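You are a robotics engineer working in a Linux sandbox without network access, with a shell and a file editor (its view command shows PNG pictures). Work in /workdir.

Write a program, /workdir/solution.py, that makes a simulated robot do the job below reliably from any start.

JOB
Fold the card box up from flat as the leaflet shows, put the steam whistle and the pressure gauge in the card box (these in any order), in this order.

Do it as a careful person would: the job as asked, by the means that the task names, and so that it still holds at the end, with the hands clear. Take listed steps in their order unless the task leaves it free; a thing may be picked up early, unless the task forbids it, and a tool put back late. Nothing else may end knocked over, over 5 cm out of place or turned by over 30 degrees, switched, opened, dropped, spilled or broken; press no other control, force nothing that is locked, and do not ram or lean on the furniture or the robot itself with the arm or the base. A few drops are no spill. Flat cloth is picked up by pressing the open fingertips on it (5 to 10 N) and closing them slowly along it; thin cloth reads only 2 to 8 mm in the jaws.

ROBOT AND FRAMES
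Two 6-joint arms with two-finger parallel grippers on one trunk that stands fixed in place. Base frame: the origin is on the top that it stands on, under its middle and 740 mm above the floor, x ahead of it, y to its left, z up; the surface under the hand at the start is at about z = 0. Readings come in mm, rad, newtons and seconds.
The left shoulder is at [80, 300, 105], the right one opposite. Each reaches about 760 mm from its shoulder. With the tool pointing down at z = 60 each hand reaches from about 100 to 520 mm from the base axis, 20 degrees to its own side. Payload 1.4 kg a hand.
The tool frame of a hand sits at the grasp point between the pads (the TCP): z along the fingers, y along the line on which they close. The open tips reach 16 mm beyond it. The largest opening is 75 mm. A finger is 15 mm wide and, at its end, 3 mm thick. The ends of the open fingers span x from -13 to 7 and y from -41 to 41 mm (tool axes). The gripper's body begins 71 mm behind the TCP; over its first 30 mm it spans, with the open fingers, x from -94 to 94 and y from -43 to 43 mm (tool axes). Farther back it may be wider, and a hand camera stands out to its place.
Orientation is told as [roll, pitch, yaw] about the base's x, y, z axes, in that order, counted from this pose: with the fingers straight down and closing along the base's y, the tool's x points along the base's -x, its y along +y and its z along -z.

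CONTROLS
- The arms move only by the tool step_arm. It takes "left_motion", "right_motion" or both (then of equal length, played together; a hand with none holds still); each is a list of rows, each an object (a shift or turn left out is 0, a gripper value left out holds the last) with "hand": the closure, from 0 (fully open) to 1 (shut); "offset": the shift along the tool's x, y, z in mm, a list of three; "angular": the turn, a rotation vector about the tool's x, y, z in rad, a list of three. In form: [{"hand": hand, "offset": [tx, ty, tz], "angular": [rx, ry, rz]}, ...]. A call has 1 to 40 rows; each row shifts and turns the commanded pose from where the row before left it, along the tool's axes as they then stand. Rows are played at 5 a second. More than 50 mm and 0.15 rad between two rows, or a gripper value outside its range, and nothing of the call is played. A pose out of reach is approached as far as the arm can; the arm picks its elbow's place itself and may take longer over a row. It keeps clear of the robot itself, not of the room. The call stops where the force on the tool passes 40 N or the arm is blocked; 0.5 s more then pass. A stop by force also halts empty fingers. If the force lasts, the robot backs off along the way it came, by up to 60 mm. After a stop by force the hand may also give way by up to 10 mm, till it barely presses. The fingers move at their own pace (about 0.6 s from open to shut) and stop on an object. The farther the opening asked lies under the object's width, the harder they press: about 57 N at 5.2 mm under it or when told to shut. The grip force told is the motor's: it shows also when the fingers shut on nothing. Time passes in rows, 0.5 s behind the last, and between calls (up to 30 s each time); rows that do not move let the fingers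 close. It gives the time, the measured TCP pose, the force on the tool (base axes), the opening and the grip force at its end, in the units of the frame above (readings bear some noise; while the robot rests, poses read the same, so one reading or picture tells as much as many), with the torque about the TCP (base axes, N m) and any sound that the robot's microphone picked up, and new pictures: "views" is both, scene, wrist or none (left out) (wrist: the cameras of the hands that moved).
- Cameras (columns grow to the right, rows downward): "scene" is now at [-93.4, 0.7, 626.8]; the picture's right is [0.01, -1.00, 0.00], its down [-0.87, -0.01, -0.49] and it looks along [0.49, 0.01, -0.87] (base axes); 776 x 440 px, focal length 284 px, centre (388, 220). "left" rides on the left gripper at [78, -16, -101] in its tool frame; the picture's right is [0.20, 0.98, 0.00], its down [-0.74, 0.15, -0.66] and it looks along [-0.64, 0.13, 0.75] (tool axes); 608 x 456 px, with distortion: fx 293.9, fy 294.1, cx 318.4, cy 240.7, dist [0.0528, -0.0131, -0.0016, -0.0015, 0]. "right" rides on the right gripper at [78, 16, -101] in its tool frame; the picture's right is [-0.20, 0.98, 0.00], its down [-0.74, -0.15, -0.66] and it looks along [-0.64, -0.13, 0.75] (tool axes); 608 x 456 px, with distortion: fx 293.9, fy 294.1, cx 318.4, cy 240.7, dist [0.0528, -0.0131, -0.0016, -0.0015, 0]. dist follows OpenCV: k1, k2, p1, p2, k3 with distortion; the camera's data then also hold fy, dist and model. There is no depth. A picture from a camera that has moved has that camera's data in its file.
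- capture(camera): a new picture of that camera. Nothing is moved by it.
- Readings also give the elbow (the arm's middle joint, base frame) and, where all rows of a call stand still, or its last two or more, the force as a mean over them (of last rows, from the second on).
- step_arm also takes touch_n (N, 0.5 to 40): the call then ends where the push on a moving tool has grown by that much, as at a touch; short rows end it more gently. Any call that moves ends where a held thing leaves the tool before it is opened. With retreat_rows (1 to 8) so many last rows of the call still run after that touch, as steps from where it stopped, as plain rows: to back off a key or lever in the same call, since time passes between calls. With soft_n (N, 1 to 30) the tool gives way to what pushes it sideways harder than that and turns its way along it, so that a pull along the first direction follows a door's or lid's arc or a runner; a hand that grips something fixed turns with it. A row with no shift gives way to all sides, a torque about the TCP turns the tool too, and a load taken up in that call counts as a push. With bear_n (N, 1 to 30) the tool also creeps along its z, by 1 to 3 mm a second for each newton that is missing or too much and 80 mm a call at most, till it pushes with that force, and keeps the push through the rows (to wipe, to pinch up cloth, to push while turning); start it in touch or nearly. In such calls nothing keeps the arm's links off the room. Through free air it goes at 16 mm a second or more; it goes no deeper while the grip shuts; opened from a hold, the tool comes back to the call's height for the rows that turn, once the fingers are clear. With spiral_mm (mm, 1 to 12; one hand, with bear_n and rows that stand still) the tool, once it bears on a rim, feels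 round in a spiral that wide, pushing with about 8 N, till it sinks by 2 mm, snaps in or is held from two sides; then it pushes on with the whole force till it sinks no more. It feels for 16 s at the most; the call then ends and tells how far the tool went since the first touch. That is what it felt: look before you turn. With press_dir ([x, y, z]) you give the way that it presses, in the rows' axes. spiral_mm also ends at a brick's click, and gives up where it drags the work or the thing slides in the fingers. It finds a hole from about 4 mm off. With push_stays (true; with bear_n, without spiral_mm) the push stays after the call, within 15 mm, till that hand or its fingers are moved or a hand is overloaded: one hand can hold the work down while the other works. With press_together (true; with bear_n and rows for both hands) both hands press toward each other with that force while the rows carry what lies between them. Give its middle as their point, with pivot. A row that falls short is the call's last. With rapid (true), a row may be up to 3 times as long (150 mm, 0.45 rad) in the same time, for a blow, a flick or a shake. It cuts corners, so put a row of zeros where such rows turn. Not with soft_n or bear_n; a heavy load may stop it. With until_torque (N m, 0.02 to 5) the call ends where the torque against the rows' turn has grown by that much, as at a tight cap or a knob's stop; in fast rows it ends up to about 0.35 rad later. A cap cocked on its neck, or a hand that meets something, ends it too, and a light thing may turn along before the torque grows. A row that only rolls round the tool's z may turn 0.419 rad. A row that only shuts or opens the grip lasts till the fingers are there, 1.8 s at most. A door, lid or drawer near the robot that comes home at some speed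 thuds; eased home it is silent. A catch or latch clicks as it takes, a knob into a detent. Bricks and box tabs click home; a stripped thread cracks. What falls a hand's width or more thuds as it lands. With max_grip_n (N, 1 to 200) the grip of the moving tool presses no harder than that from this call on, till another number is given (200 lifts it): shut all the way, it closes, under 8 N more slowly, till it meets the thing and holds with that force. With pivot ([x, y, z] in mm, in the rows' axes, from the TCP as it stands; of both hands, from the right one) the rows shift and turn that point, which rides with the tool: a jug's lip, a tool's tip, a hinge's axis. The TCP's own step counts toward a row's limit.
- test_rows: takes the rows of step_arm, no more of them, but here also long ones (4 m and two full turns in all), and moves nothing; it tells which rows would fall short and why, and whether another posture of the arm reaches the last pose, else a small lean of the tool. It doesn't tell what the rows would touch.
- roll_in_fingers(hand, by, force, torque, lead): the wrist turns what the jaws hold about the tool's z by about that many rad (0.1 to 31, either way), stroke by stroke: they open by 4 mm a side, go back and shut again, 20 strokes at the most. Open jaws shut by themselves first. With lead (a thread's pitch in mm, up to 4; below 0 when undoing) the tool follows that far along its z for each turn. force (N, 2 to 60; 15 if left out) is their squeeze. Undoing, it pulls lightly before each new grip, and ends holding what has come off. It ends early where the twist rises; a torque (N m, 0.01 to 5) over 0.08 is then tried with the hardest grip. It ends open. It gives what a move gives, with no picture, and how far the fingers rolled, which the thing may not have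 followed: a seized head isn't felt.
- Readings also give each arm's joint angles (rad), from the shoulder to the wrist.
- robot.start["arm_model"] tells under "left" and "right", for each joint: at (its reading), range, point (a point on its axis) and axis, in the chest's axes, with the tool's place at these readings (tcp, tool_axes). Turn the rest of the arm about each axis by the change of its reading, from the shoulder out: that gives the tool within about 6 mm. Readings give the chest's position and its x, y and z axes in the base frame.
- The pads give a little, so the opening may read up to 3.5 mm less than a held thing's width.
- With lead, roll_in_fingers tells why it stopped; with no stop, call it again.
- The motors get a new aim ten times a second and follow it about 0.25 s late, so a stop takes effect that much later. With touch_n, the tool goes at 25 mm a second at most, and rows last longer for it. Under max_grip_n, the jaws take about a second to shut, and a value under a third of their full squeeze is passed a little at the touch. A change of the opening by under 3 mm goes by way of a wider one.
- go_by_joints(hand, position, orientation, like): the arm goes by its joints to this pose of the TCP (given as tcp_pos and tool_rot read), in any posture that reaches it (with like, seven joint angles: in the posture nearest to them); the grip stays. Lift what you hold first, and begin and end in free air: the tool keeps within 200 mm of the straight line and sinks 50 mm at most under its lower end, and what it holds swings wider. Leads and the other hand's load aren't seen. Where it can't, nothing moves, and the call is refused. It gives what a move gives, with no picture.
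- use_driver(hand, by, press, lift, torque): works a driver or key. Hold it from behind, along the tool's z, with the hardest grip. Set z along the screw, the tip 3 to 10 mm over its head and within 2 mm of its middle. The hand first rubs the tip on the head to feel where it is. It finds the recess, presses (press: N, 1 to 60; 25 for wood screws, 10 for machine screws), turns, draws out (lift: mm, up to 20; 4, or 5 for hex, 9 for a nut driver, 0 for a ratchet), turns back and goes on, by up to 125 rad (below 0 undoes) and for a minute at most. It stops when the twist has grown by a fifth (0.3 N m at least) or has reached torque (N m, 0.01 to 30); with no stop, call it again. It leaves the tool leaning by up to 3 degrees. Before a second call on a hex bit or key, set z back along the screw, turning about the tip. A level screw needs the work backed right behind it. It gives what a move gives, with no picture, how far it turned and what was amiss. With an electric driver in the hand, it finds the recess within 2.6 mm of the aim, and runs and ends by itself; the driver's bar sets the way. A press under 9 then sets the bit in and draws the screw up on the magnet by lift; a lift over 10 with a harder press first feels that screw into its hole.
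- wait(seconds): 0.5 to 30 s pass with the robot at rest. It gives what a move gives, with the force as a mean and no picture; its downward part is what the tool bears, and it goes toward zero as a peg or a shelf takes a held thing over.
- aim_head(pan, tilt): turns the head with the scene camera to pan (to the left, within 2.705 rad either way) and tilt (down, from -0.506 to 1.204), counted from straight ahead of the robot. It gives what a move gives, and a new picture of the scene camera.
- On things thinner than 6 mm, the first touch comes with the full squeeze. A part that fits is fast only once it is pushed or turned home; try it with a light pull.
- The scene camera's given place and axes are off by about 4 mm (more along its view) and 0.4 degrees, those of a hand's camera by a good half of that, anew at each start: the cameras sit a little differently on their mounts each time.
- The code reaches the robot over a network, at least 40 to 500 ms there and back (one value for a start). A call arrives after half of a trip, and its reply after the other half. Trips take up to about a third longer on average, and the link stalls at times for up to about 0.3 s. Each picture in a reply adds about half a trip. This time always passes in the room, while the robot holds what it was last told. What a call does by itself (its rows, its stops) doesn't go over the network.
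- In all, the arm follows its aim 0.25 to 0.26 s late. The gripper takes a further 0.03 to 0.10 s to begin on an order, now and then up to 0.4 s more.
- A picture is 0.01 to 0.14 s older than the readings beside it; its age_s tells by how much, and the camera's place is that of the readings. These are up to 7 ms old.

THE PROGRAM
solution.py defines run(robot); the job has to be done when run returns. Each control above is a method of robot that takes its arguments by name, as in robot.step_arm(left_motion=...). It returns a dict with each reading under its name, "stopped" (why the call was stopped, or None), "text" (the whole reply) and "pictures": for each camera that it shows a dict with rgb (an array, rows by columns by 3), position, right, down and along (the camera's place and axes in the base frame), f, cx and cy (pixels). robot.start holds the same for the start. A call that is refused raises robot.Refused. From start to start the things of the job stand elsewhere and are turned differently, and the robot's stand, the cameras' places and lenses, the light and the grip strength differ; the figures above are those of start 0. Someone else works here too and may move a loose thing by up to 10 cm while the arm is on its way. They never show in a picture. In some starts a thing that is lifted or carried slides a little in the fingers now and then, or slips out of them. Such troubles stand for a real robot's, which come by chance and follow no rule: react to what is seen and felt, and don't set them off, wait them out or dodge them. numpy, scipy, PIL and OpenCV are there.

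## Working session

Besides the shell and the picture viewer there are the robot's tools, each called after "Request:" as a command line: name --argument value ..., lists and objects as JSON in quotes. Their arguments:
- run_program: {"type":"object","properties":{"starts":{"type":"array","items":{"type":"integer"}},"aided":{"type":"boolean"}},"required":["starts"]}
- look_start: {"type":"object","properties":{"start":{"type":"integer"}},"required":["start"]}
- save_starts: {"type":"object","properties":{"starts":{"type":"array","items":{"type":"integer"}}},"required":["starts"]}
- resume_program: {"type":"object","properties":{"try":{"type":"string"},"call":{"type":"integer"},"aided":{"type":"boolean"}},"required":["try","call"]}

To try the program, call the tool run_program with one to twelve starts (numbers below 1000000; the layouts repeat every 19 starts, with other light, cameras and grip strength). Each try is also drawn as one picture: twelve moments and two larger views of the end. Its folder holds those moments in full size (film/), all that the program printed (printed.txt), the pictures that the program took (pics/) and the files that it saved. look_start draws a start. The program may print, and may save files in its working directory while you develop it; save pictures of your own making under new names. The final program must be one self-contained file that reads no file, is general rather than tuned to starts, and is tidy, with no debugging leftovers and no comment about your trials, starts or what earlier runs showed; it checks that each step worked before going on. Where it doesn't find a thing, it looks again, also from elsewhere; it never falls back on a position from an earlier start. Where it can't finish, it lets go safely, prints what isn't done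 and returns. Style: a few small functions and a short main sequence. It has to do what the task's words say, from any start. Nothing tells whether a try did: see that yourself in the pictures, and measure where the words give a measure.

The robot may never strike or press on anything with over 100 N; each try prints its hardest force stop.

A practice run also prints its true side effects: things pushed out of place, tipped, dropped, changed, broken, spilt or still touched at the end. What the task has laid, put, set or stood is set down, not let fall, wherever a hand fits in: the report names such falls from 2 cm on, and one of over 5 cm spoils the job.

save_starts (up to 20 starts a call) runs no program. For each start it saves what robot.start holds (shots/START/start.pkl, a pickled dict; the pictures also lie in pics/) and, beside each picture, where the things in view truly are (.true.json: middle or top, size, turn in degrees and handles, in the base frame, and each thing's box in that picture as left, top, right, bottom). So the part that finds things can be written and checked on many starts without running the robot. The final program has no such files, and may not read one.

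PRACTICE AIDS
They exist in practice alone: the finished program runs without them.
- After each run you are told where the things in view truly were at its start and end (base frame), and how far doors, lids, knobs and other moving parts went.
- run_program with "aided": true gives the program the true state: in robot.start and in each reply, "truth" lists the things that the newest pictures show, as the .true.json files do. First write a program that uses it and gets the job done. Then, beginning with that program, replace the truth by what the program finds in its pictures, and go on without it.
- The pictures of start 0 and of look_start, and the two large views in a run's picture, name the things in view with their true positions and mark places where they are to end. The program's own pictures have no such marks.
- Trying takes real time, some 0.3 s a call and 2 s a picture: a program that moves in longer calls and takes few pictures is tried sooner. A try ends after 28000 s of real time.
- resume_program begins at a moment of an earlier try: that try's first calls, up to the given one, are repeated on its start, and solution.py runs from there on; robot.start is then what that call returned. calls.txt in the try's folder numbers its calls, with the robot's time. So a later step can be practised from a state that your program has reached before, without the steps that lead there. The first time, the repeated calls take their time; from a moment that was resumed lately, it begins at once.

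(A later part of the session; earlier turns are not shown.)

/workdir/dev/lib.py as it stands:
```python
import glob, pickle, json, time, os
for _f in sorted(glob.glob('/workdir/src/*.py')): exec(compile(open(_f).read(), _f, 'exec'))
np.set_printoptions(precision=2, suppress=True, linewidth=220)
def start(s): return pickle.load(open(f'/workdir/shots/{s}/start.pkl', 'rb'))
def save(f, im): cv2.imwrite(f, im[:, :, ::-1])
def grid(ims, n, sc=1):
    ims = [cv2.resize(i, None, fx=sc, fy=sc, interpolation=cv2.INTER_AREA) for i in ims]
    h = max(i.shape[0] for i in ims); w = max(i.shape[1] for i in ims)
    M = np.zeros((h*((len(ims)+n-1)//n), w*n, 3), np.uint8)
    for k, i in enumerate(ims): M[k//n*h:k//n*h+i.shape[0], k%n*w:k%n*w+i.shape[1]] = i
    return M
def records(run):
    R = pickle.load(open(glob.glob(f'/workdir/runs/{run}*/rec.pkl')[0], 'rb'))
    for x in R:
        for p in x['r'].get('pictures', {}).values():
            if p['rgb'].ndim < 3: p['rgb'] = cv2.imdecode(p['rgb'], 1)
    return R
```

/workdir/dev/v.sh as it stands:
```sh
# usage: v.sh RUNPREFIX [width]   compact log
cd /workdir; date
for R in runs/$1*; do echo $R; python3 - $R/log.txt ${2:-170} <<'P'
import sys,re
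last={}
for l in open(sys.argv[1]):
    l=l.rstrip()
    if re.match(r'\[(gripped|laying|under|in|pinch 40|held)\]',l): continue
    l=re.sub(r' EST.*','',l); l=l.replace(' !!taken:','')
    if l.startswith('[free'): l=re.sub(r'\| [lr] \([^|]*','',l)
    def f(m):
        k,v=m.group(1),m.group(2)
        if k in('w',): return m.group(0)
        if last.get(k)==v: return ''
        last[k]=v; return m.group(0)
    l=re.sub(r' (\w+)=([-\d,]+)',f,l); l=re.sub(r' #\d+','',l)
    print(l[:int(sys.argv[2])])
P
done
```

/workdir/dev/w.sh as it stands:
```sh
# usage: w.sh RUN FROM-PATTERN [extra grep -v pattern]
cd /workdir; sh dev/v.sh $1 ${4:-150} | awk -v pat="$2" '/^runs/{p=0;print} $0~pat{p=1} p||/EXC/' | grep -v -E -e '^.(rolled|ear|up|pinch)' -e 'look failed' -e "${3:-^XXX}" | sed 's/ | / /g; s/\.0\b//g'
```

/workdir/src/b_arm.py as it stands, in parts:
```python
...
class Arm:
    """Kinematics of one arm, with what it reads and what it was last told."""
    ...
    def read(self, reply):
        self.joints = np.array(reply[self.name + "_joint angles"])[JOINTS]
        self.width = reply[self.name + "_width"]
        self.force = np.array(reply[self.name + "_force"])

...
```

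Request:
run_program --starts '[0,9,10]' --aided true

```text
start 0: the program ran to its end; ended at 364 s after 233 calls; force stops 0; side effects: kit box is still touched; picture: runs/039_start0/film.png
truly, at the start (base frame, mm): card box middle [286.0, -50.0, 2.0], turned -73.0 degrees; steam whistle middle [429.0, 269.0, 14.0], turned 179.0 degrees; card box inside top [290.0, -49.0, 3.0], turned -73.0 degrees; pressure gauge middle [302.0, -314.0, 12.0], turned -52.0 degrees; card box right inner wall middle [335.0, -214.0, 2.0], turned to 0.0 degrees (shut 90.0, open 0.0); card box right wall top middle [327.0, -189.0, 2.0], turned to 0.0 degrees (shut 90.0, open 0.0); card box right outer wall middle [319.0, -162.0, 2.0], turned to 0.0 degrees (shut 90.0, open 0.0); card box right back ear middle [400.0, -138.0, 2.0], turned to 0.0 degrees (shut 90.0, open 0.0); card box right front ear middle [238.0, -186.0, 2.0], turned to 0.0 degrees (shut 90.0, open 0.0); card box left back ear middle [333.0, 86.0, 2.0], turned to 0.0 degrees (shut 90.0, open 0.0); card box left inner wall middle [237.0, 115.0, 2.0], turned to 0.0 degrees (shut 90.0, open 0.0); card box left wall top middle [244.0, 89.0, 2.0], turned to 0.0 degrees (shut 90.0, open 0.0); card box back wall middle [368.0, -25.0, 2.0], turned to 0.0 degrees (shut 90.0, open 0.0); card box left outer wall middle [252.0, 63.0, 2.0], turned to 0.0 degrees (shut 90.0, open 0.0); card box front wall middle [204.0, -74.0, 2.0], turned to 0.0 degrees (shut 90.0, open 0.0); box leaflet middle [605.0, 37.0, 133.0], turned -88.0 degrees
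truly, at the end (base frame, mm): card box middle [241.0, -3.0, 2.0], turned -97.0 degrees; steam whistle middle [429.0, 269.0, 14.0], turned 179.0 degrees; card box inside top [245.0, -3.0, 3.0], turned -97.0 degrees; pressure gauge middle [302.0, -314.0, 12.0], turned -52.0 degrees; card box left front ear middle [215.0, 95.0, 26.0], turned to 79.6 degrees (shut 90.0, open 0.0); card box right inner wall middle [221.0, -173.0, 6.0], turned to 11.2 degrees (shut 90.0, open 0.0); card box front wall middle [178.0, 4.0, 26.0], turned to 85.5 degrees (shut 90.0, open 0.0); card box left back ear middle [294.0, 86.0, 31.0], turned to 80.1 degrees (shut 90.0, open 0.0); card box left outer wall middle [255.0, 114.0, 2.0], turned to 0.3 degrees (shut 90.0, open 0.0); card box right wall top middle [224.0, -147.0, 2.0], turned to 0.6 degrees (shut 90.0, open 0.0); card box back wall middle [309.0, -11.0, 25.0], turned to 73.1 degrees (shut 90.0, open 0.0); card box left wall top middle [258.0, 141.0, 2.0], turned to 0.3 degrees (shut 90.0, open 0.0); card box right outer wall middle [227.0, -120.0, 2.0], turned to 0.0 degrees (shut 90.0, open 0.0); card box right front ear middle [194.0, -92.0, 26.0], turned to 81.1 degrees (shut 90.0, open 0.0); card box left inner wall middle [261.0, 168.0, 2.0], turned to 0.0 degrees (shut 90.0, open 0.0); card box right back ear middle [272.0, -102.0, 31.0], turned to 80.8 degrees (shut 90.0, open 0.0)
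truly, parts that move: card box right inner wall turns from 90 (shut) to 0 (open) degrees: 0 at the start, 0 to 33.1 on the way, 11.2 at the end; card box right wall top turns from 90 (shut) to 0 (open) degrees: 0 at the start, 0 to 9.8 on the way, 0.6 at the end; card box right outer wall turns from 90 (shut) to 0 (open) degrees: 0 at the start, -0.2 to 0.8 on the way, 0 at the end; card box right back ear turns from 90 (shut) to 0 (open) degrees: 0 at the start, -3 to 152.3 on the way, 80.8 at the end; card box right front ear turns from 90 (shut) to 0 (open) degrees: 0 at the start, -55.8 to 152.2 on the way, 81.1 at the end; card box left back ear turns from 90 (shut) to 0 (open) degrees: 0 at the start, -3 to 151.3 on the way, 80.1 at the end; card box left inner wall turns from 90 (shut) to 0 (open) degrees: 0 at the start, 0 to 0.1 on the way, 0 at the end; card box left wall top turns from 90 (shut) to 0 (open) degrees: 0 at the start, 0 to 0.4 on the way, 0.3 at the end

start 9: the program ran to its end; ended at 481 s after 295 calls; force stops 1, the hardest at 40 N; side effects: none; picture: runs/039_start9/film.png
truly, at the start (base frame, mm): card box middle [280.0, -25.0, 2.0], turned -89.0 degrees; steam whistle middle [399.0, 304.0, 14.0], turned 128.0 degrees; card box inside top [284.0, -25.0, 3.0], turned -89.0 degrees; pressure gauge middle [306.0, -299.0, 12.0], turned 131.0 degrees; card box right inner wall middle [284.0, -196.0, 2.0], turned to 0.0 degrees (shut 90.0, open 0.0); card box right back ear middle [367.0, -140.0, 2.0], turned to 0.0 degrees (shut 90.0, open 0.0); card box right wall top middle [283.0, -170.0, 2.0], turned to 0.0 degrees (shut 90.0, open 0.0); card box right outer wall middle [283.0, -142.0, 2.0], turned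 to 0.0 degrees (shut 90.0, open 0.0); card box left inner wall middle [276.0, 147.0, 2.0], turned to 0.0 degrees (shut 90.0, open 0.0); card box left back ear middle [362.0, 94.0, 2.0], turned to 0.0 degrees (shut 90.0, open 0.0); card box left wall top middle [277.0, 120.0, 2.0], turned to 0.0 degrees (shut 90.0, open 0.0); box leaflet middle [498.0, -62.0, 133.0], turned -90.0 degrees; card box left outer wall middle [277.0, 93.0, 2.0], turned to 0.0 degrees (shut 90.0, open 0.0); card box right front ear middle [198.0, -143.0, 2.0], turned to 0.0 degrees (shut 90.0, open 0.0); card box back wall middle [366.0, -23.0, 2.0], turned to -0.0 degrees (shut 90.0, open 0.0); card box left front ear middle [193.0, 90.0, 2.0], turned to 0.0 degrees (shut 90.0, open 0.0)
truly, at the end (base frame, mm): card box middle [248.0, -62.0, 2.0], turned -87.0 degrees; steam whistle middle [399.0, 304.0, 14.0], turned 128.0 degrees; card box inside top [252.0, -62.0, 3.0], turned -87.0 degrees; pressure gauge middle [306.0, -299.0, 12.0], turned 131.0 degrees; card box left inner wall middle [239.0, 109.0, 5.0], turned to 8.6 degrees (shut 90.0, open 0.0); card box left wall top middle [241.0, 83.0, 2.0], turned to -0.2 degrees (shut 90.0, open 0.0); card box left outer wall middle [242.0, 55.0, 2.0], turned to 0.2 degrees (shut 90.0, open 0.0); card box right inner wall middle [254.0, -188.0, 63.0], turned to 62.3 degrees (shut 90.0, open 0.0); card box right back ear middle [291.0, -154.0, 28.0], turned to 81.6 degrees (shut 90.0, open 0.0); card box right front ear middle [212.0, -160.0, 29.0], turned to 76.4 degrees (shut 90.0, open 0.0); card box front wall middle [181.0, -65.0, 25.0], turned to 77.6 degrees (shut 90.0, open 0.0); card box back wall middle [313.0, -59.0, 25.0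], turned to 81.4 degrees (shut 90.0, open 0.0); card box right outer wall middle [254.0, -172.0, 19.0], turned to 45.1 degrees (shut 90.0, open 0.0); card box right wall top middle [255.0, -192.0, 38.0], turned to -2.2 degrees (shut 90.0, open 0.0); card box left front ear middle [203.0, 31.0, 29.0], turned to 79.1 degrees (shut 90.0, open 0.0); card box left back ear middle [282.0, 33.0, 28.0], turned to 83.2 degrees (shut 90.0, open 0.0)
truly, parts that move: card box right inner wall turns from 90 (shut) to 0 (open) degrees: 0 at the start, 0 to 129.8 on the way, 62.3 at the end; card box right back ear turns from 90 (shut) to 0 (open) degrees: 0 at the start, -16.8 to 154.2 on the way, 81.6 at the end; card box right wall top turns from 90 (shut) to 0 (open) degrees: 0 at the start, -12.9 to 42.7 on the way, -2.2 at the end; card box right outer wall turns from 90 (shut) to 0 (open) degrees: 0 at the start, -0.2 to 99.6 on the way, 45.1 at the end; card box left inner wall turns from 90 (shut) to 0 (open) degrees: 0 at the start, 0 to 30.6 on the way, 8.6 at the end; card box left back ear turns from 90 (shut) to 0 (open) degrees: 0 at the start, -16.8 to 158.2 on the way, 83.2 at the end; card box left wall top turns from 90 (shut) to 0 (open) degrees: 0 at the start, -0.3 to 10.1 on the way, -0.2 at the end; card box left outer wall turns from 90 (shut) to 0 (open) degrees: 0 at the start, -0.7 to 0.7 on the way, 0.2 at the end

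start 10: the program ran to its end; ended at 625 s after 408 calls; force stops 1, the hardest at 40 N; side effects: kit box right roll is still touched; kit box right inner is still touched; picture: runs/039_start10/film.png
truly, at the start (base frame, mm): card box middle [266.0, -48.0, 2.0], turned 77.0 degrees; steam whistle middle [401.0, 269.0, 14.0], turned 136.0 degrees; card box inside top [262.0, -47.0, 3.0], turned 77.0 degrees; pressure gauge middle [406.0, -393.0, 12.0], turned 114.0 degrees; card box left front ear middle [322.0, -181.0, 2.0], turned to 0.0 degrees (shut 90.0, open 0.0); card box left inner wall middle [227.0, -216.0, 2.0], turned to 0.0 degrees (shut 90.0, open 0.0); card box right inner wall middle [305.0, 119.0, 2.0], turned to 0.0 degrees (shut 90.0, open 0.0); card box left wall top middle [234.0, -189.0, 2.0], turned to 0.0 degrees (shut 90.0, open 0.0); card box left outer wall middle [240.0, -163.0, 2.0], turned to 0.0 degrees (shut 90.0, open 0.0); card box right wall top middle [299.0, 93.0, 2.0], turned to 0.0 degrees (shut 90.0, open 0.0); card box front wall middle [350.0, -68.0, 2.0], turned to 0.0 degrees (shut 90.0, open 0.0); card box right front ear middle [375.0, 47.0, 2.0], turned to 0.0 degrees (shut 90.0, open 0.0); card box right outer wall middle [293.0, 66.0, 2.0], turned to 0.0 degrees (shut 90.0, open 0.0); card box right back ear middle [210.0, 84.0, 2.0], turned to 0.0 degrees (shut 90.0, open 0.0); card box left back ear middle [158.0, -143.0, 2.0], turned to 0.0 degrees (shut 90.0, open 0.0); box leaflet middle [588.0, 1.0, 133.0], turned -91.0 degrees
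truly, at the end (base frame, mm): card box middle [284.0, 207.0, 53.0], turned 67.0 degrees; steam whistle middle [401.0, 269.0, 14.0], turned 136.0 degrees; card box inside top [280.0, 209.0, 53.0], turned 67.0 degrees; pressure gauge middle [406.0, -393.0, 12.0], turned 114.0 degrees; card box right outer wall middle [317.0, 292.0, 116.0], turned to 47.8 degrees (shut 90.0, open 0.0); card box right wall top middle [316.0, 301.0, 142.0], turned to 8.1 degrees (shut 90.0, open 0.0); card box right back ear middle [272.0, 293.0, 110.0], turned to 85.9 degrees (shut 90.0, open 0.0); card box right inner wall middle [304.0, 283.0, 154.0], turned to 74.2 degrees (shut 90.0, open 0.0); card box right front ear middle [343.0, 258.0, 125.0], turned to 81.4 degrees (shut 90.0, open 0.0); card box back wall middle [218.0, 231.0, 62.0], turned to 77.7 degrees (shut 90.0, open 0.0); card box front wall middle [334.0, 169.0, 85.0], turned to 78.3 degrees (shut 90.0, open 0.0); card box left back ear middle [205.0, 137.0, 28.0], turned to 75.0 degrees (shut 90.0, open 0.0); card box left front ear middle [276.0, 101.0, 43.0], turned to 78.2 degrees (shut 90.0, open 0.0); card box left outer wall middle [239.0, 110.0, 19.0], turned to 42.7 degrees (shut 90.0, open 0.0); card box left inner wall middle [223.0, 93.0, 53.0], turned to 58.6 degrees (shut 90.0, open 0.0); box leaflet middle [588.0, 1.0, 133.0], turned -91.0 degrees
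truly, parts that move: card box left front ear turns from 90 (shut) to 0 (open) degrees: 0 at the start, -13.5 to 147.6 on the way, 78.2 at the end; card box left inner wall turns from 90 (shut) to 0 (open) degrees: 0 at the start, -0.7 to 125.8 on the way, 58.6 at the end; card box right inner wall turns from 90 (shut) to 0 (open) degrees: 0 at the start, 0 to 131.2 on the way, 74.2 at the end; card box left wall top turns from 90 (shut) to 0 (open) degrees: 0 at the start, -12.3 to 61.3 on the way, 26.4 at the end; card box left outer wall turns from 90 (shut) to 0 (open) degrees: 0 at the start, -0.1 to 97.6 on the way, 42.7 at the end; card box right wall top turns from 90 (shut) to 0 (open) degrees: 0 at the start, -9.9 to 71.9 on the way, 8.1 at the end; card box front wall turns from 90 (shut) to 0 (open) degrees: 0 at the start, 0 to 140.6 on the way, 78.3 at the end; card box right front ear turns from 90 (shut) to 0 (open) degrees: 0 at the start, -13.5 to 153.6 on the way, 81.4 at the end
```

```bash
cd /workdir; sh dev/w.sh 039 'MARK walls' '^.(behind|lay 125)' | head -190
```

```text
runs/039_start0
MARK walls 149
[lay 145] 212s r (40,-74,19) e(6,-6,-6) F(5,0,9) w=0 F=136 efl=-3 efr=-3
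[lay 25] 214s r (56,-72,3) e(29,-4,-16) F(4,-1,11) w=0 F=112
[free lay] 218s F=77 box=240,-4,2,-97,0
[lay 145] 228s r (-42,-65,23) e(-8,3,-1) F(-4,-1,11) w=0 N=141 enl=-13 enr=-13
[lay 25] 230s r (-38,-66,16) e(-18,2,-4) F(-2,-0,22) w=0 N=154 enl=-54 enr=-54
[free lay] 234s N=87 enl=-29 enr=-29
[swept] 249s r (-39,-62,16) e(2,-2,-1) F(1,-1,-0) w=0 N=84 enr=135
[free ear] 253s N=83 enr=71
[swept] 262s r (-42,-65,17) e(1,-4,-1) F(0,-2,-0) w=0 enr=152
[free ear] 265s N=81 enr=81
[swept] 278s r (45,-64,18) e(-2,-4,-2) F(-1,-1,0) w=0 F=72 efr=152
[free ear] 282s F=70 efr=81
[swept] 308s l (-42,64,17) e(1,4,-1) F(1,1,0) w=0 N=82 enl=151 box=241,-3,2,-97,0
[free ear] 312s enl=80
[swept] 324s l (46,66,17) e(-5,7,-4) F(-2,1,0) w=0 efl=151
[free ear] 328s F=68 efl=80
MARK ears 215
[free] 360s N=86 F=73 ir=11
EXC Trouble('a pose was out of reach') [('run', 1043), ('main', 1189), ('raise_end', 950), ('go', 584), ('move', 578), ('play', 612)] raise_end(c, sid
runs/039_start10
MARK walls 157
[lay 145] 215s r (30,-70,22) e(-4,-2,-2) F(3,2,12) w=0 F=140 efl=-12 efr=-12
[lay 18] 217s r (40,-75,11) e(5,-7,-8) F(3,1,14) w=0 F=141 efl=-14 efr=-14
[free lay] 221s F=81 box=255,-2,2,85,0
[lay 145] 230s r (-51,-85,12) e(-17,-17,-13) F(-5,-0,6) w=0 N=135 enl=-2 enr=-2
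[lay 18] 233s r (-63,-99,-1) e(-49,-31,-20) F(-6,1,4) w=0 N=118 enr=2 box=255,-2,2,86,0
[free lay] 236s N=78 box=262,0,2,90,0
[swept] 250s r (-42,-64,18) e(2,-4,-1) F(0,-2,-0) w=0 N=77 enr=129
[free ear] 254s N=75 enr=68
[swept] 262s r (-42,-62,19) e(3,-1,-1) F(1,-1,0) w=0 N=74 enr=140 box=261,0,2,90,0
[free ear] 266s N=73 enr=75
[swept] 279s r (40,-69,16) e(-3,-8,-3) F(-1,-2,-0) w=0 F=72 efr=148
[free ear] 282s F=71 efr=79
[swept] 307s l (-43,63,18) e(3,2,-2) F(0,0,-0) w=0 N=71 enl=162 efr=78
[free ear] 311s enl=86
[swept] 323s l (48,68,19) e(-2,9,-1) F(-1,2,2) w=0 F=72 efl=154
[free ear] 327s efl=81
MARK ears 223
[free] 358s F=75 efr=79
[free] 378s F=77 efr=79
[raised] 390s r (-12,-53,83) e(-4,-4,4) F(-0,-2,6) w=37 F=76 enr=109 efr=119 or=96 tr=12 ir=18
[free] 393s F=75 enr=75 efr=79 or=35 ir=9
[(-36, 28)] 403s r (-13,-69,47) e(-5,7,23) F(-0,-5,17) w=39 F=71 enr=112 efr=115 or=98 tr=30 ir=57
[(-17, 16)] 406s r (-13,-64,48) e(-5,21,32) F(-1,-3,21) w=22 enr=110 efr=112 or=97 tr=21 ir=71
[shut] 407s r (-12,-65,48) e(-4,24,34) F(-0,-1,22) w=22 enr=109 efr=111 or=96 ir=72
[hard] 409s r (-12,-67,47) e(-4,23,34) F(-1,-3,21) w=20 enr=107 efr=108 tr=12 ir=84
[open] 412s r (-13,-67,47) e(-5,23,33) F(-1,-1,17) w=26 N=73 F=73 enr=111 efr=112 tr=23 ir=73
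[free] 415s N=71 enr=75 efr=79 or=55 tr=17 ir=46
[stopped in row 5 (right hand): the held ] 425s r (-13,-59,44) e(-5,17,20) F(1,0,2) w=42 N=74 enr=93 efr=94 or=91 tr=24 ir=78 box=260,2,2,90,0
[(-36, 28)] 426s r (-13,-65,35) e(-5,11,11) F(-2,-0,9) w=39 enr=89 efr=89 or=88 tr=23 ir=95 box=260,4,2,89,0
[(-17, 16)] 430s r (-14,-65,33) e(-6,21,17) F(-2,-1,11) w=27 N=75 F=75 or=89 tr=20 ir=110 box=260,4,2,90,0
[down] 432s r (-15,-69,32) e(-7,25,10) F(-2,4,4) w=24 N=77 F=77 tr=24 ir=112
[down] 433s r (-16,-71,32) e(-8,22,10) F(-1,8,7) w=21 N=78 F=78 tr=28 ir=114
[down] 434s r (-18,-74,28) e(-10,19,16) F(0,12,20) w=19 N=79 F=79 tr=33 ir=115
[down] 436s r (-19,-76,19) e(-11,18,15) F(-2,10,24) w=17 N=80 F=80 or=90 tr=45
[stopped in row 2 (right hand): the held ] 438s r (-15,-68,20) e(-7,22,6) F(-0,0,0) w=16 N=81 F=81 enr=90 efr=90 tr=44 ir=120 box=259,5,2,89,0
[stopped in row 6 (right hand): the held ] 439s l (-8,36,4) e(-2,-4,1) F(0,1,2) w=0 r (-13,-68,19) e(-5,22,5) F(0,0,0) w=16 N=82 F=82 tr=45
[open] 442s r (-11,-76,19) e(-3,15,5) F(-2,4,-0) w=26 tr=42 ir=123
[free] 446s N=78 F=81 enr=79 efr=81 or=55 tr=23 ir=72
[(-36, 28)] 456s r (-12,-60,37) e(-4,16,13) F(-2,0,10) w=41 N=85 F=79 enr=121 efr=89 or=88 tr=21 ir=90
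[(-17, 16)] 459s r (-12,-63,40) e(-4,23,24) F(-1,-1,14) w=26 N=89 enr=116 efr=96 or=92 tr=-12 ir=126
[shut] 461s r (-10,-73,14) e(-2,17,0) F(0,6,8) w=11 N=86 F=82 enr=90 efr=90 or=91 tr=50 ir=125
[lean -12] 468s r (-9,-79,9) e(-1,10,-6) F(0,-3,7) w=12 F=83 or=90 tr=61 ir=119 box=263,0,2,90,0
[lean -22] 470s r (-8,-71,7) e(-0,18,-9) F(-1,-3,8) w=17 ir=118 box=264,10,2,90,0
[lean 0] 473s r (-6,-87,9) e(2,3,-5) F(-0,4,9) w=9 tr=60 ir=119 box=262,-8,2,90,0
[open] 476s r (-9,-92,12) e(-1,-2,-2) F(1,1,0) w=26 N=83 enr=89 efr=89 or=89 tr=48 ir=110 box=258,-21,2,90,0
[free] 480s N=78 F=81 enl=85 enr=79 efr=81 or=55 tr=33 ir=74 box=257,-16,2,90,0
[free done] 486s |
[free] 509s N=81 enl=86 efl=81 enr=80 ir=87 box=256,-18,2,90,0
[raised] 522s l (-10,52,83) e(-2,2,3) F(-0,3,4) w=37 enl=104 efl=104 efr=80 ol=92 tl=21 il=28 tr=31
[free] 525s enl=86 efl=81 ol=34 tl=5 il=10 or=51
[(-36, 28)] 535s l (-9,74,20) e(-1,-2,-4) F(-1,-0,2) w=39 N=82 F=82 enl=89 efl=89 ol=87 tl=72 il=61 ir=86
[(-17, 16)] 538s l (-9,82,14) e(-1,-4,-1) F(-2,1,2) w=19 enr=81 efr=81 ol=89 tl=69 il=95 or=50 tr=32 ir=84
[shut] 540s l (-9,86,14) e(-1,-3,-0) F(0,-1,3) w=10 N=83 F=83 enl=90 efl=90 ol=90 tl=70 il=109
[hard] 542s l (-9,87,14) e(-1,-3,-0) F(1,-3,3) w=9 il=110
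[open] 544s l (-8,85,14) e(0,-5,0) F(-2,-2,-0) w=26 enl=89 efl=89 ol=89 tl=63 il=100
[free] 548s N=78 F=81 enl=86 efl=81 enr=77 ol=51 tl=39 il=62 or=49 ir=83
[(-36, 28)] 558s l (-11,70,28) e(-3,-6,4) F(-2,1,5) w=44 N=88 F=79 enl=119 efl=89 enr=85 ol=87 tl=-9 il=121 ir=74
[(-17, 16)] 561s l (-11,69,25) e(-3,-16,9) F(-1,1,6) w=42 N=92 enr=88 ol=89 il=126
[down] 563s l (-12,73,25) e(-4,-20,3) F(-1,-5,0) w=40 enl=113 ol=87 il=128
[down] 564s l (-13,75,24) e(-5,-18,2) F(0,-10,1) w=40 F=80 enl=111 ol=86 tl=-8
[down] 565s l (-15,78,21) e(-7,-16,9) F(0,-13,16) w=40 enl=110 il=129
[down] 567s l (-15,78,20) e(-7,-15,16) F(0,-11,19) w=39 F=81 enl=108 tl=-7 il=130
[open] 570s l (-11,74,23) e(-3,-16,9) F(-1,-3,0) w=39 N=82 F=82 enl=89 enr=80 tl=-8 il=131
[stopped in row 2 (right hand): the force on the tool passed ] 572s l (-7,84,58) e(0,0,0) F(-0,0,1) w=40 N=78 F=81 enl=86 efl=82 enr=75 ol=49 tl=1
[free recovered] 579s efl=81 efr=79 tl=11 il=78 ir=72 box=254,-16,2,90,0
[(-36, 28)] 598s l (-14,91,14) e(-6,15,-10) F(-1,3,1) w=45 F=79 efr=78 ol=57 tl=13 il=90 or=41 ir=75 box=254,-17,2,90,0
[(-17, 16)] 600s l (-14,95,11) e(-6,9,-5) F(-1,2,2) w=45 ol=59 il=96
[shut] 602s l (-13,101,7) e(-5,12,-7) F(-1,1,5) w=45 ol=54 tl=14 il=101
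[lean -12] 609s l (-13,100,7) e(-5,11,-8) F(0,3,7) w=43 enl=91 efl=82 ol=61 il=100 or=42 tr=26 ir=58 box=256,-21,2,90,0
[lean -22] 611s l (-13,98,10) e(-5,9,-6) F(-1,4,8) w=42 F=78 enl=86 efl=84 ol=71 il=98
[lean 0] 614s l (-11,105,4) e(-3,15,-10) F(-0,-0,7) w=42 efl=81 ol=47 tl=15 il=100 box=256,-22,2,90,0
[open] 617s l (-11,94,10) e(-3,4,-4) F(-1,-0,1) w=42 ol=49 tl=14 il=95 or=43 box=257,-29,2,90,1
[free] 621s ol=35 tl=-2 il=72 ir=59 box=258,103,22,89,12
[free done] 625s ol=48 tl=8 il=74 box=284,207,53,67,28
runs/039_start9
MARK walls 122
[lay 145] 185s r (34,-67,22) e(0,1,-3) F(4,1,10) w=0 F=139 efl=-8 efr=-8
[lay 25] 187s r (40,-69,12) e(9,-1,-7) F(2,2,18) w=0 F=142 efl=-17 efr=-17
[free lay] 191s F=82 efl=-4 efr=-4 box=246,-7,2,-89,0
[lay 145] 201s r (-44,-72,17) e(-10,-4,-7) F(-5,-0,8) w=0 N=137 enl=-5 enr=-5 box=247,-7,2,-89,0
[lay 25] 203s r (-65,-91,-3) e(-46,-23,-22) F(-5,3,8) w=0 N=118
[free lay] 207s N=78 box=255,-5,2,-84,0
[swept] 221s r (-42,-62,17) e(2,-1,-2) F(-1,-2,0) w=0 enr=114
[free ear] 225s N=75 enr=59
[swept] 234s r (-45,-62,20) e(1,-1,1) F(-0,-1,0) w=0 N=74 enr=146
[free ear] 238s N=73 enr=77
[swept] 251s r (43,-64,20) e(-0,-3,1) F(-1,-1,0) w=0 F=75 efr=154
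[free ear] 254s F=73 efr=82
[swept] 280s l (-44,63,19) e(2,3,-1) F(0,1,0) w=0 N=72 enl=151
[free ear] 284s enl=80
[swept] 297s l (48,67,17) e(-2,8,-3) F(-1,1,0) w=0 F=71 efl=158
[free ear] 301s efl=83
MARK ears 188
[free] 333s efr=82
[raised] 346s r (-9,-50,86) e(-1,-0,6) F(0,-3,5) w=36 N=71 F=72 enr=111 efr=114 or=97 tr=15 ir=24
[free] 349s enr=77 efr=82 or=36 ir=8
[(-36, 28)] 360s r (-10,-72,49) e(-2,4,25) F(-1,-7,18) w=39 N=70 F=69 enr=118 efr=122 or=100 tr=29 ir=53
[(-17, 16)] 363s r (-10,-68,50) e(-2,18,34) F(-1,-3,23) w=23 F=70 enr=116 efr=120 or=99 tr=17 ir=72
[shut] 364s r (-10,-69,50) e(-2,21,36) F(-1,-2,23) w=23 |
[hard] 366s r (-9,-73,53) e(-1,16,39) F(-1,-1,24) w=0 N=71 F=71 enr=121 efr=121 tr=40 ir=40 box=255,-4,2,-84,0
[open] 369s r (-8,-63,55) e(0,27,41) F(-0,2,24) w=26 enr=118 efr=117 or=96 tr=43 ir=39 box=255,-5,2,-84,0
[free] 372s enr=77 efr=82 or=57 tr=21
[stopped in row 5 (right hand): the held ] 383s r (-10,-67,43) e(-2,9,19) F(0,-0,2) w=39 N=72 F=72 enr=95 efr=95 or=92 tr=24 ir=82 box=255,-4,2,-8
[(-36, 28)] 384s r (-10,-69,38) e(-2,8,14) F(-0,-1,13) w=39 tr=23 ir=88
[(-17, 16)] 387s r (-10,-73,36) e(-2,13,20) F(-0,-2,16) w=29 N=74 F=74 enr=89 efr=89 or=90 tr=16 ir=110
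[down] 388s r (-10,-76,36) e(-2,17,14) F(-1,2,9) w=27 N=75 F=75 tr=18 ir=111
[down] 390s r (-11,-81,35) e(-3,13,13) F(-0,6,9) w=23 N=77 F=77 or=89 tr=24 ir=113
[down] 392s r (-13,-83,32) e(-5,10,20) F(-1,8,24) w=20 N=78 F=78 tr=30 ir=114
[down] 394s r (-13,-85,27) e(-5,9,23) F(0,6,28) w=18 N=79 F=79 tr=37
[open] 397s r (-6,-80,26) e(2,10,12) F(-1,2,2) w=26 N=80 F=81 tr=36 ir=116
[free] 401s N=78 F=80 enr=78 efr=82 or=53 tr=22 ir=68
[(-36, 28)] 411s r (-11,-69,29) e(-3,7,5) F(-1,-1,8) w=45 N=82 F=79 enr=119 efr=87 or=81 tr=-6 ir=116
[(-17, 16)] 414s r (-11,-69,26) e(-3,17,11) F(-1,0,8) w=43 N=89 enr=127 efr=89 or=86 tr=-13 ir=124
[shut] 416s r (-11,-71,25) e(-3,19,11) F(-2,1,16) w=43 N=90 enr=125 efr=88 or=84 tr=-7 ir=120
[lean -12] 423s r (-12,-74,19) e(-4,15,4) F(-2,0,17) w=44 N=92 F=80 enr=121 or=85 tr=4 ir=113
[lean -22] 425s r (-12,-79,15) e(-4,11,-1) F(-2,1,14) w=45 enr=115 efr=89 or=87 tr=6 ir=114
[lean 0] 428s r (-8,-82,6) e(0,7,-8) F(1,3,6) w=39 enr=108 ir=124 box=260,-15,3,-85,1
[open] 431s r (-9,-88,9) e(-1,2,-5) F(0,1,-0) w=36 N=81 F=81 enl=79 enr=89 tr=-3 ir=130 box=260,-21,7,-85,0
[free] 435s N=78 enr=76 efr=82 or=45 tr=-2 ir=63 box=262,-44,2,-84,0
[free done] 441s |
[a pose was out of reach] 465s l (-3,163,11) e(0,0,0) F(-2,4,14) w=46 efl=87 tl=10 il=30 !!left hand out of reach:row 8 (row 8: the arm would meet
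[free recovered] 472s efl=83 il=9 ir=62 box=248,-62,2,-87,0
EXC Trouble('stopped in row 6 (left hand): the force on the tool passed its limit at 40 N (the readings are from after the stop); the commanded pose i
```

```bash
cd /workdir; grep -h -E '^\[(lay|behind)' runs/039*/log.txt | grep -v behind | cut -c1-110; sh dev/w.sh 039 'XXXX' >/dev/null; sh dev/v.sh 039_start0 140 | sed -n '1,34p' | grep -v rolled | sed 's/ | / /g'
```

```text
[lay 125] 210s #156 | r (40,-74,22) e(-6,-6,-8) F(6,0,4) w=0 | N=70 F=133 box=255,-1,2,-88,0
[lay 145] 212s #157 | r (40,-74,19) e(6,-6,-6) F(5,0,9) w=0 | N=70 F=136 efl=-3 efr=-3 box=255,-1,2,-88,0
[lay 25] 214s #158 | r (56,-72,3) e(29,-4,-16) F(4,-1,11) w=0 | N=70 F=112 box=255,-1,2,-88,0
[lay 125] 226s #165 | r (-45,-66,25) e(1,2,-4) F(-4,0,1) w=0 | N=135 F=77 box=241,-4,2,-97,0
[lay 145] 228s #166 | r (-42,-65,23) e(-8,3,-1) F(-4,-1,11) w=0 | N=141 F=77 enl=-13 enr=-13 box=241,-4,2,-97,
[lay 25] 230s #167 | r (-38,-66,16) e(-18,2,-4) F(-2,-0,22) w=0 | N=154 F=77 enl=-54 enr=-54 box=241,-4,2,-97,
[lay 125] 214s #164 | r (32,-71,25) e(-14,-3,-4) F(4,1,4) w=0 | N=72 F=135 box=256,-2,2,86,0
[lay 145] 215s #165 | r (30,-70,22) e(-4,-2,-2) F(3,2,12) w=0 | N=72 F=140 efl=-12 efr=-12 box=256,-2,2,86,0
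[lay 18] 217s #166 | r (40,-75,11) e(5,-7,-8) F(3,1,14) w=0 | N=72 F=141 efl=-14 efr=-14 box=256,-2,2,86,0
[lay 125] 228s #173 | r (-41,-76,24) e(5,-8,-6) F(-4,-2,2) w=0 | N=133 F=81 box=255,-2,2,85,0
[lay 145] 230s #174 | r (-51,-85,12) e(-17,-17,-13) F(-5,-0,6) w=0 | N=135 F=81 enl=-2 enr=-2 box=255,-2,2,85,
[lay 18] 233s #175 | r (-63,-99,-1) e(-49,-31,-20) F(-6,1,4) w=0 | N=118 F=81 enr=2 box=255,-2,2,86,0
[lay 125] 183s #129 | r (37,-68,24) e(-9,0,-6) F(5,1,3) w=0 | N=72 F=135 box=248,-7,2,-88,0
[lay 145] 185s #130 | r (34,-67,22) e(0,1,-3) F(4,1,10) w=0 | N=72 F=139 efl=-8 efr=-8 box=248,-7,2,-88,0
[lay 25] 187s #131 | r (40,-69,12) e(9,-1,-7) F(2,2,18) w=0 | N=72 F=142 efl=-17 efr=-17 box=248,-7,2,-88,0
[lay 125] 199s #138 | r (-43,-69,25) e(4,-1,-5) F(-5,-1,1) w=0 | N=130 F=82 efl=-4 efr=-4 box=246,-7,2,-89,0
[lay 145] 201s #139 | r (-44,-72,17) e(-10,-4,-7) F(-5,-0,8) w=0 | N=137 F=82 enl=-5 efl=-4 enr=-5 efr=-4 box=
[lay 25] 203s #140 | r (-65,-91,-3) e(-46,-23,-22) F(-5,3,8) w=0 | N=118 F=82 efl=-4 efr=-4 box=247,-7,2,-89,0
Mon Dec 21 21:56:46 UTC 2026
runs/039_start0
[free slid] 14s  box=260,-1,2,-87,0
[free] 35s F=9 box=266,-2,2,-87,0
[free] 53s F=23 box=256,-1,2,-87,0
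[free] 71s F=33 box=249,1,2,-86,0
[pinch 46] 91s r (56,-5,3) e(-4,-5,-3) F(-1,-2,11) w=2 F=135 box=249,1,2,-84,0
[free] 95s F=72
[free] 115s |
[free] 132s N=14 box=252,1,2,-84,0
[free] 149s N=28 box=255,1,2,-83,0
[pinch 46] 166s r (-60,5,7) e(-1,5,3) F(-2,2,10) w=2 N=134 box=253,1,2,-83,0
[free] 170s N=71 F=71 box=254,1,2,-83,0
[free slid] 190s box=258,-1,2,-86,0
MARK walls 149
[lay 125] 210s r (40,-74,22) e(-6,-6,-8) F(6,0,4) w=0 N=70 F=133 box=255,-1,2,-88,0
[lay 145] 212s r (40,-74,19) e(6,-6,-6) F(5,0,9) w=0 F=136 efl=-3 efr=-3
[lay 25] 214s r (56,-72,3) e(29,-4,-16) F(4,-1,11) w=0 F=112
[free lay] 218s F=77 box=240,-4,2,-97,0
[lay 125] 226s r (-45,-66,25) e(1,2,-4) F(-4,0,1) w=0 N=135 box=241,-4,2,-97,0
[lay 145] 228s r (-42,-65,23) e(-8,3,-1) F(-4,-1,11) w=0 N=141 enl=-13 enr=-13
[lay 25] 230s r (-38,-66,16) e(-18,2,-4) F(-2,-0,22) w=0 N=154 enl=-54 enr=-54
[free lay] 234s N=87 enl=-29 enr=-29
[behind] 241s r (-111,-106,16) e(0,-1,-0) F(-0,-0,0) w=0 |
[swept] 249s r (-39,-62,16) e(2,-2,-1) F(1,-1,-0) w=0 N=84 enr=135
[free ear] 253s N=83 enr=71
[behind] 256s r (-34,-122,20) e(-0,-1,-1) F(-1,-0,1) w=0 |
[swept] 262s r (-42,-65,17) e(1,-4,-1) F(0,-2,-0) w=0 enr=152
```

```bash
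cd /workdir && python3 - <<'E'
exec(open('dev/lib.py').read())
R=records('039_start10')
ims=[]
for x in R:
    if x['name']=='capture' and x['r']['clock']>530 and x['r']['clock']<552:
        for k,p in x['r']['pictures'].items(): ims.append(p['rgb']); print(x['n'],k,x['r']['clock'])
save('/tmp/m.png',grid(ims,2))
E
grep -n "the held thing" runs/039_start10/calls.txt | head -3; tail -3 runs/039_start0/calls.txt | cut -c1-600
```

```text
231 360.1 s capture
232 361.5 s step_arm
233 364.0 s step_armTraceback (most recent call last):
  File "<stdin>", line 5, in <module>
KeyError: 'clock'
```

View /tmp/m.png

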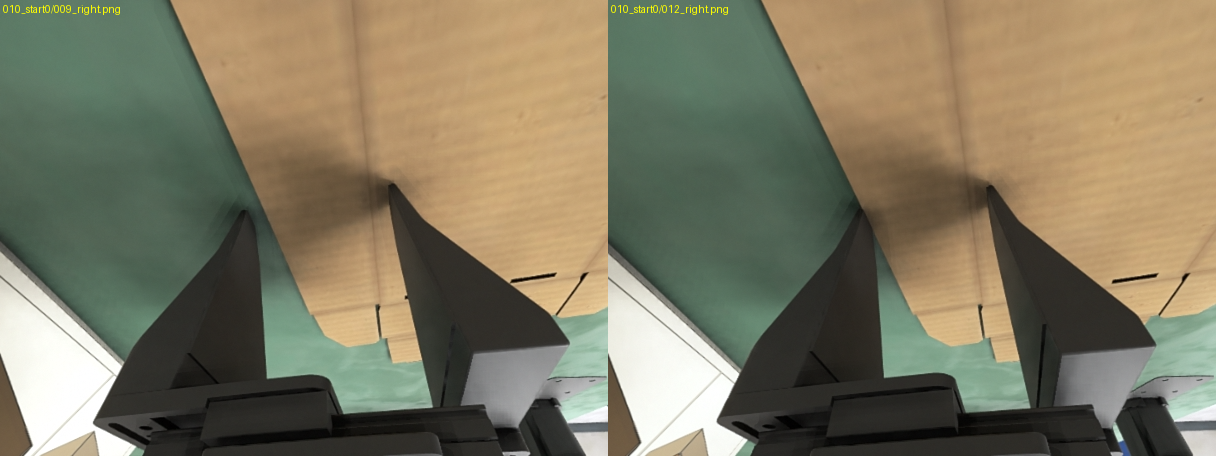

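```bash
cd /workdir && python3 - <<'E'
exec(open('dev/lib.py').read())
R=records('039_start0'); r=R[-1]['r']; print({k:v for k,v in r.items() if 'reach' in k or k=='stopped' or 'joint' in k or 'tcp' in k})
a=Arm.__new__(Arm); vars(a).update(R[-1]['arms'][-1]); print(a.range.T)
R=records('039_start9')
for x in R:
    for k,v in x['r'].items():
        if 'reach' in k: print(x['n'],k,v)
R=records('039_start10')
ims=[];t=0
for x in R:
    t=x['r'].get('clock',t)
    if x['name']=='capture' and 530<t<552:
        for k,p in x['r']['pictures'].items(): ims.append(p['rgb']); print(x['n'],k,t)
save('/tmp/m.png',grid(ims,2))
E
```

```text
{'stopped': None, 'left_tcp_pos': [231.5, 47.6, 16.5], 'left_joint angles': [0.784, 0.066, 0.0, 2.243, 0.513, 1.389, 0.682], 'right_tcp_pos': [216.2, -209.1, 53.2], 'right_joint angles': [-0.199, -0.094, 0.0, 2.47, 0.925, 0.735, -0.113], 'right hand out of reach, approached as far as the arm can': "row 9 (row 9: the arm would meet the robot's body; short by 3.0 mm and 0.052 rad)", "right joints allow a turn about the tool's z of": [2.269, 0.0]}
[[-2.58 -1.54  0.03 -1.54  0.03 -2.06]
 [ 3.02  2.06  3.05  1.54  3.11  2.06]]
283 left hand out of reach, approached as far as the arm can row 8 (row 8: the arm would meet the other arm; short by 3.0 mm and 0.035 rad)
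355 left 541.5
360 scene 547.6
```

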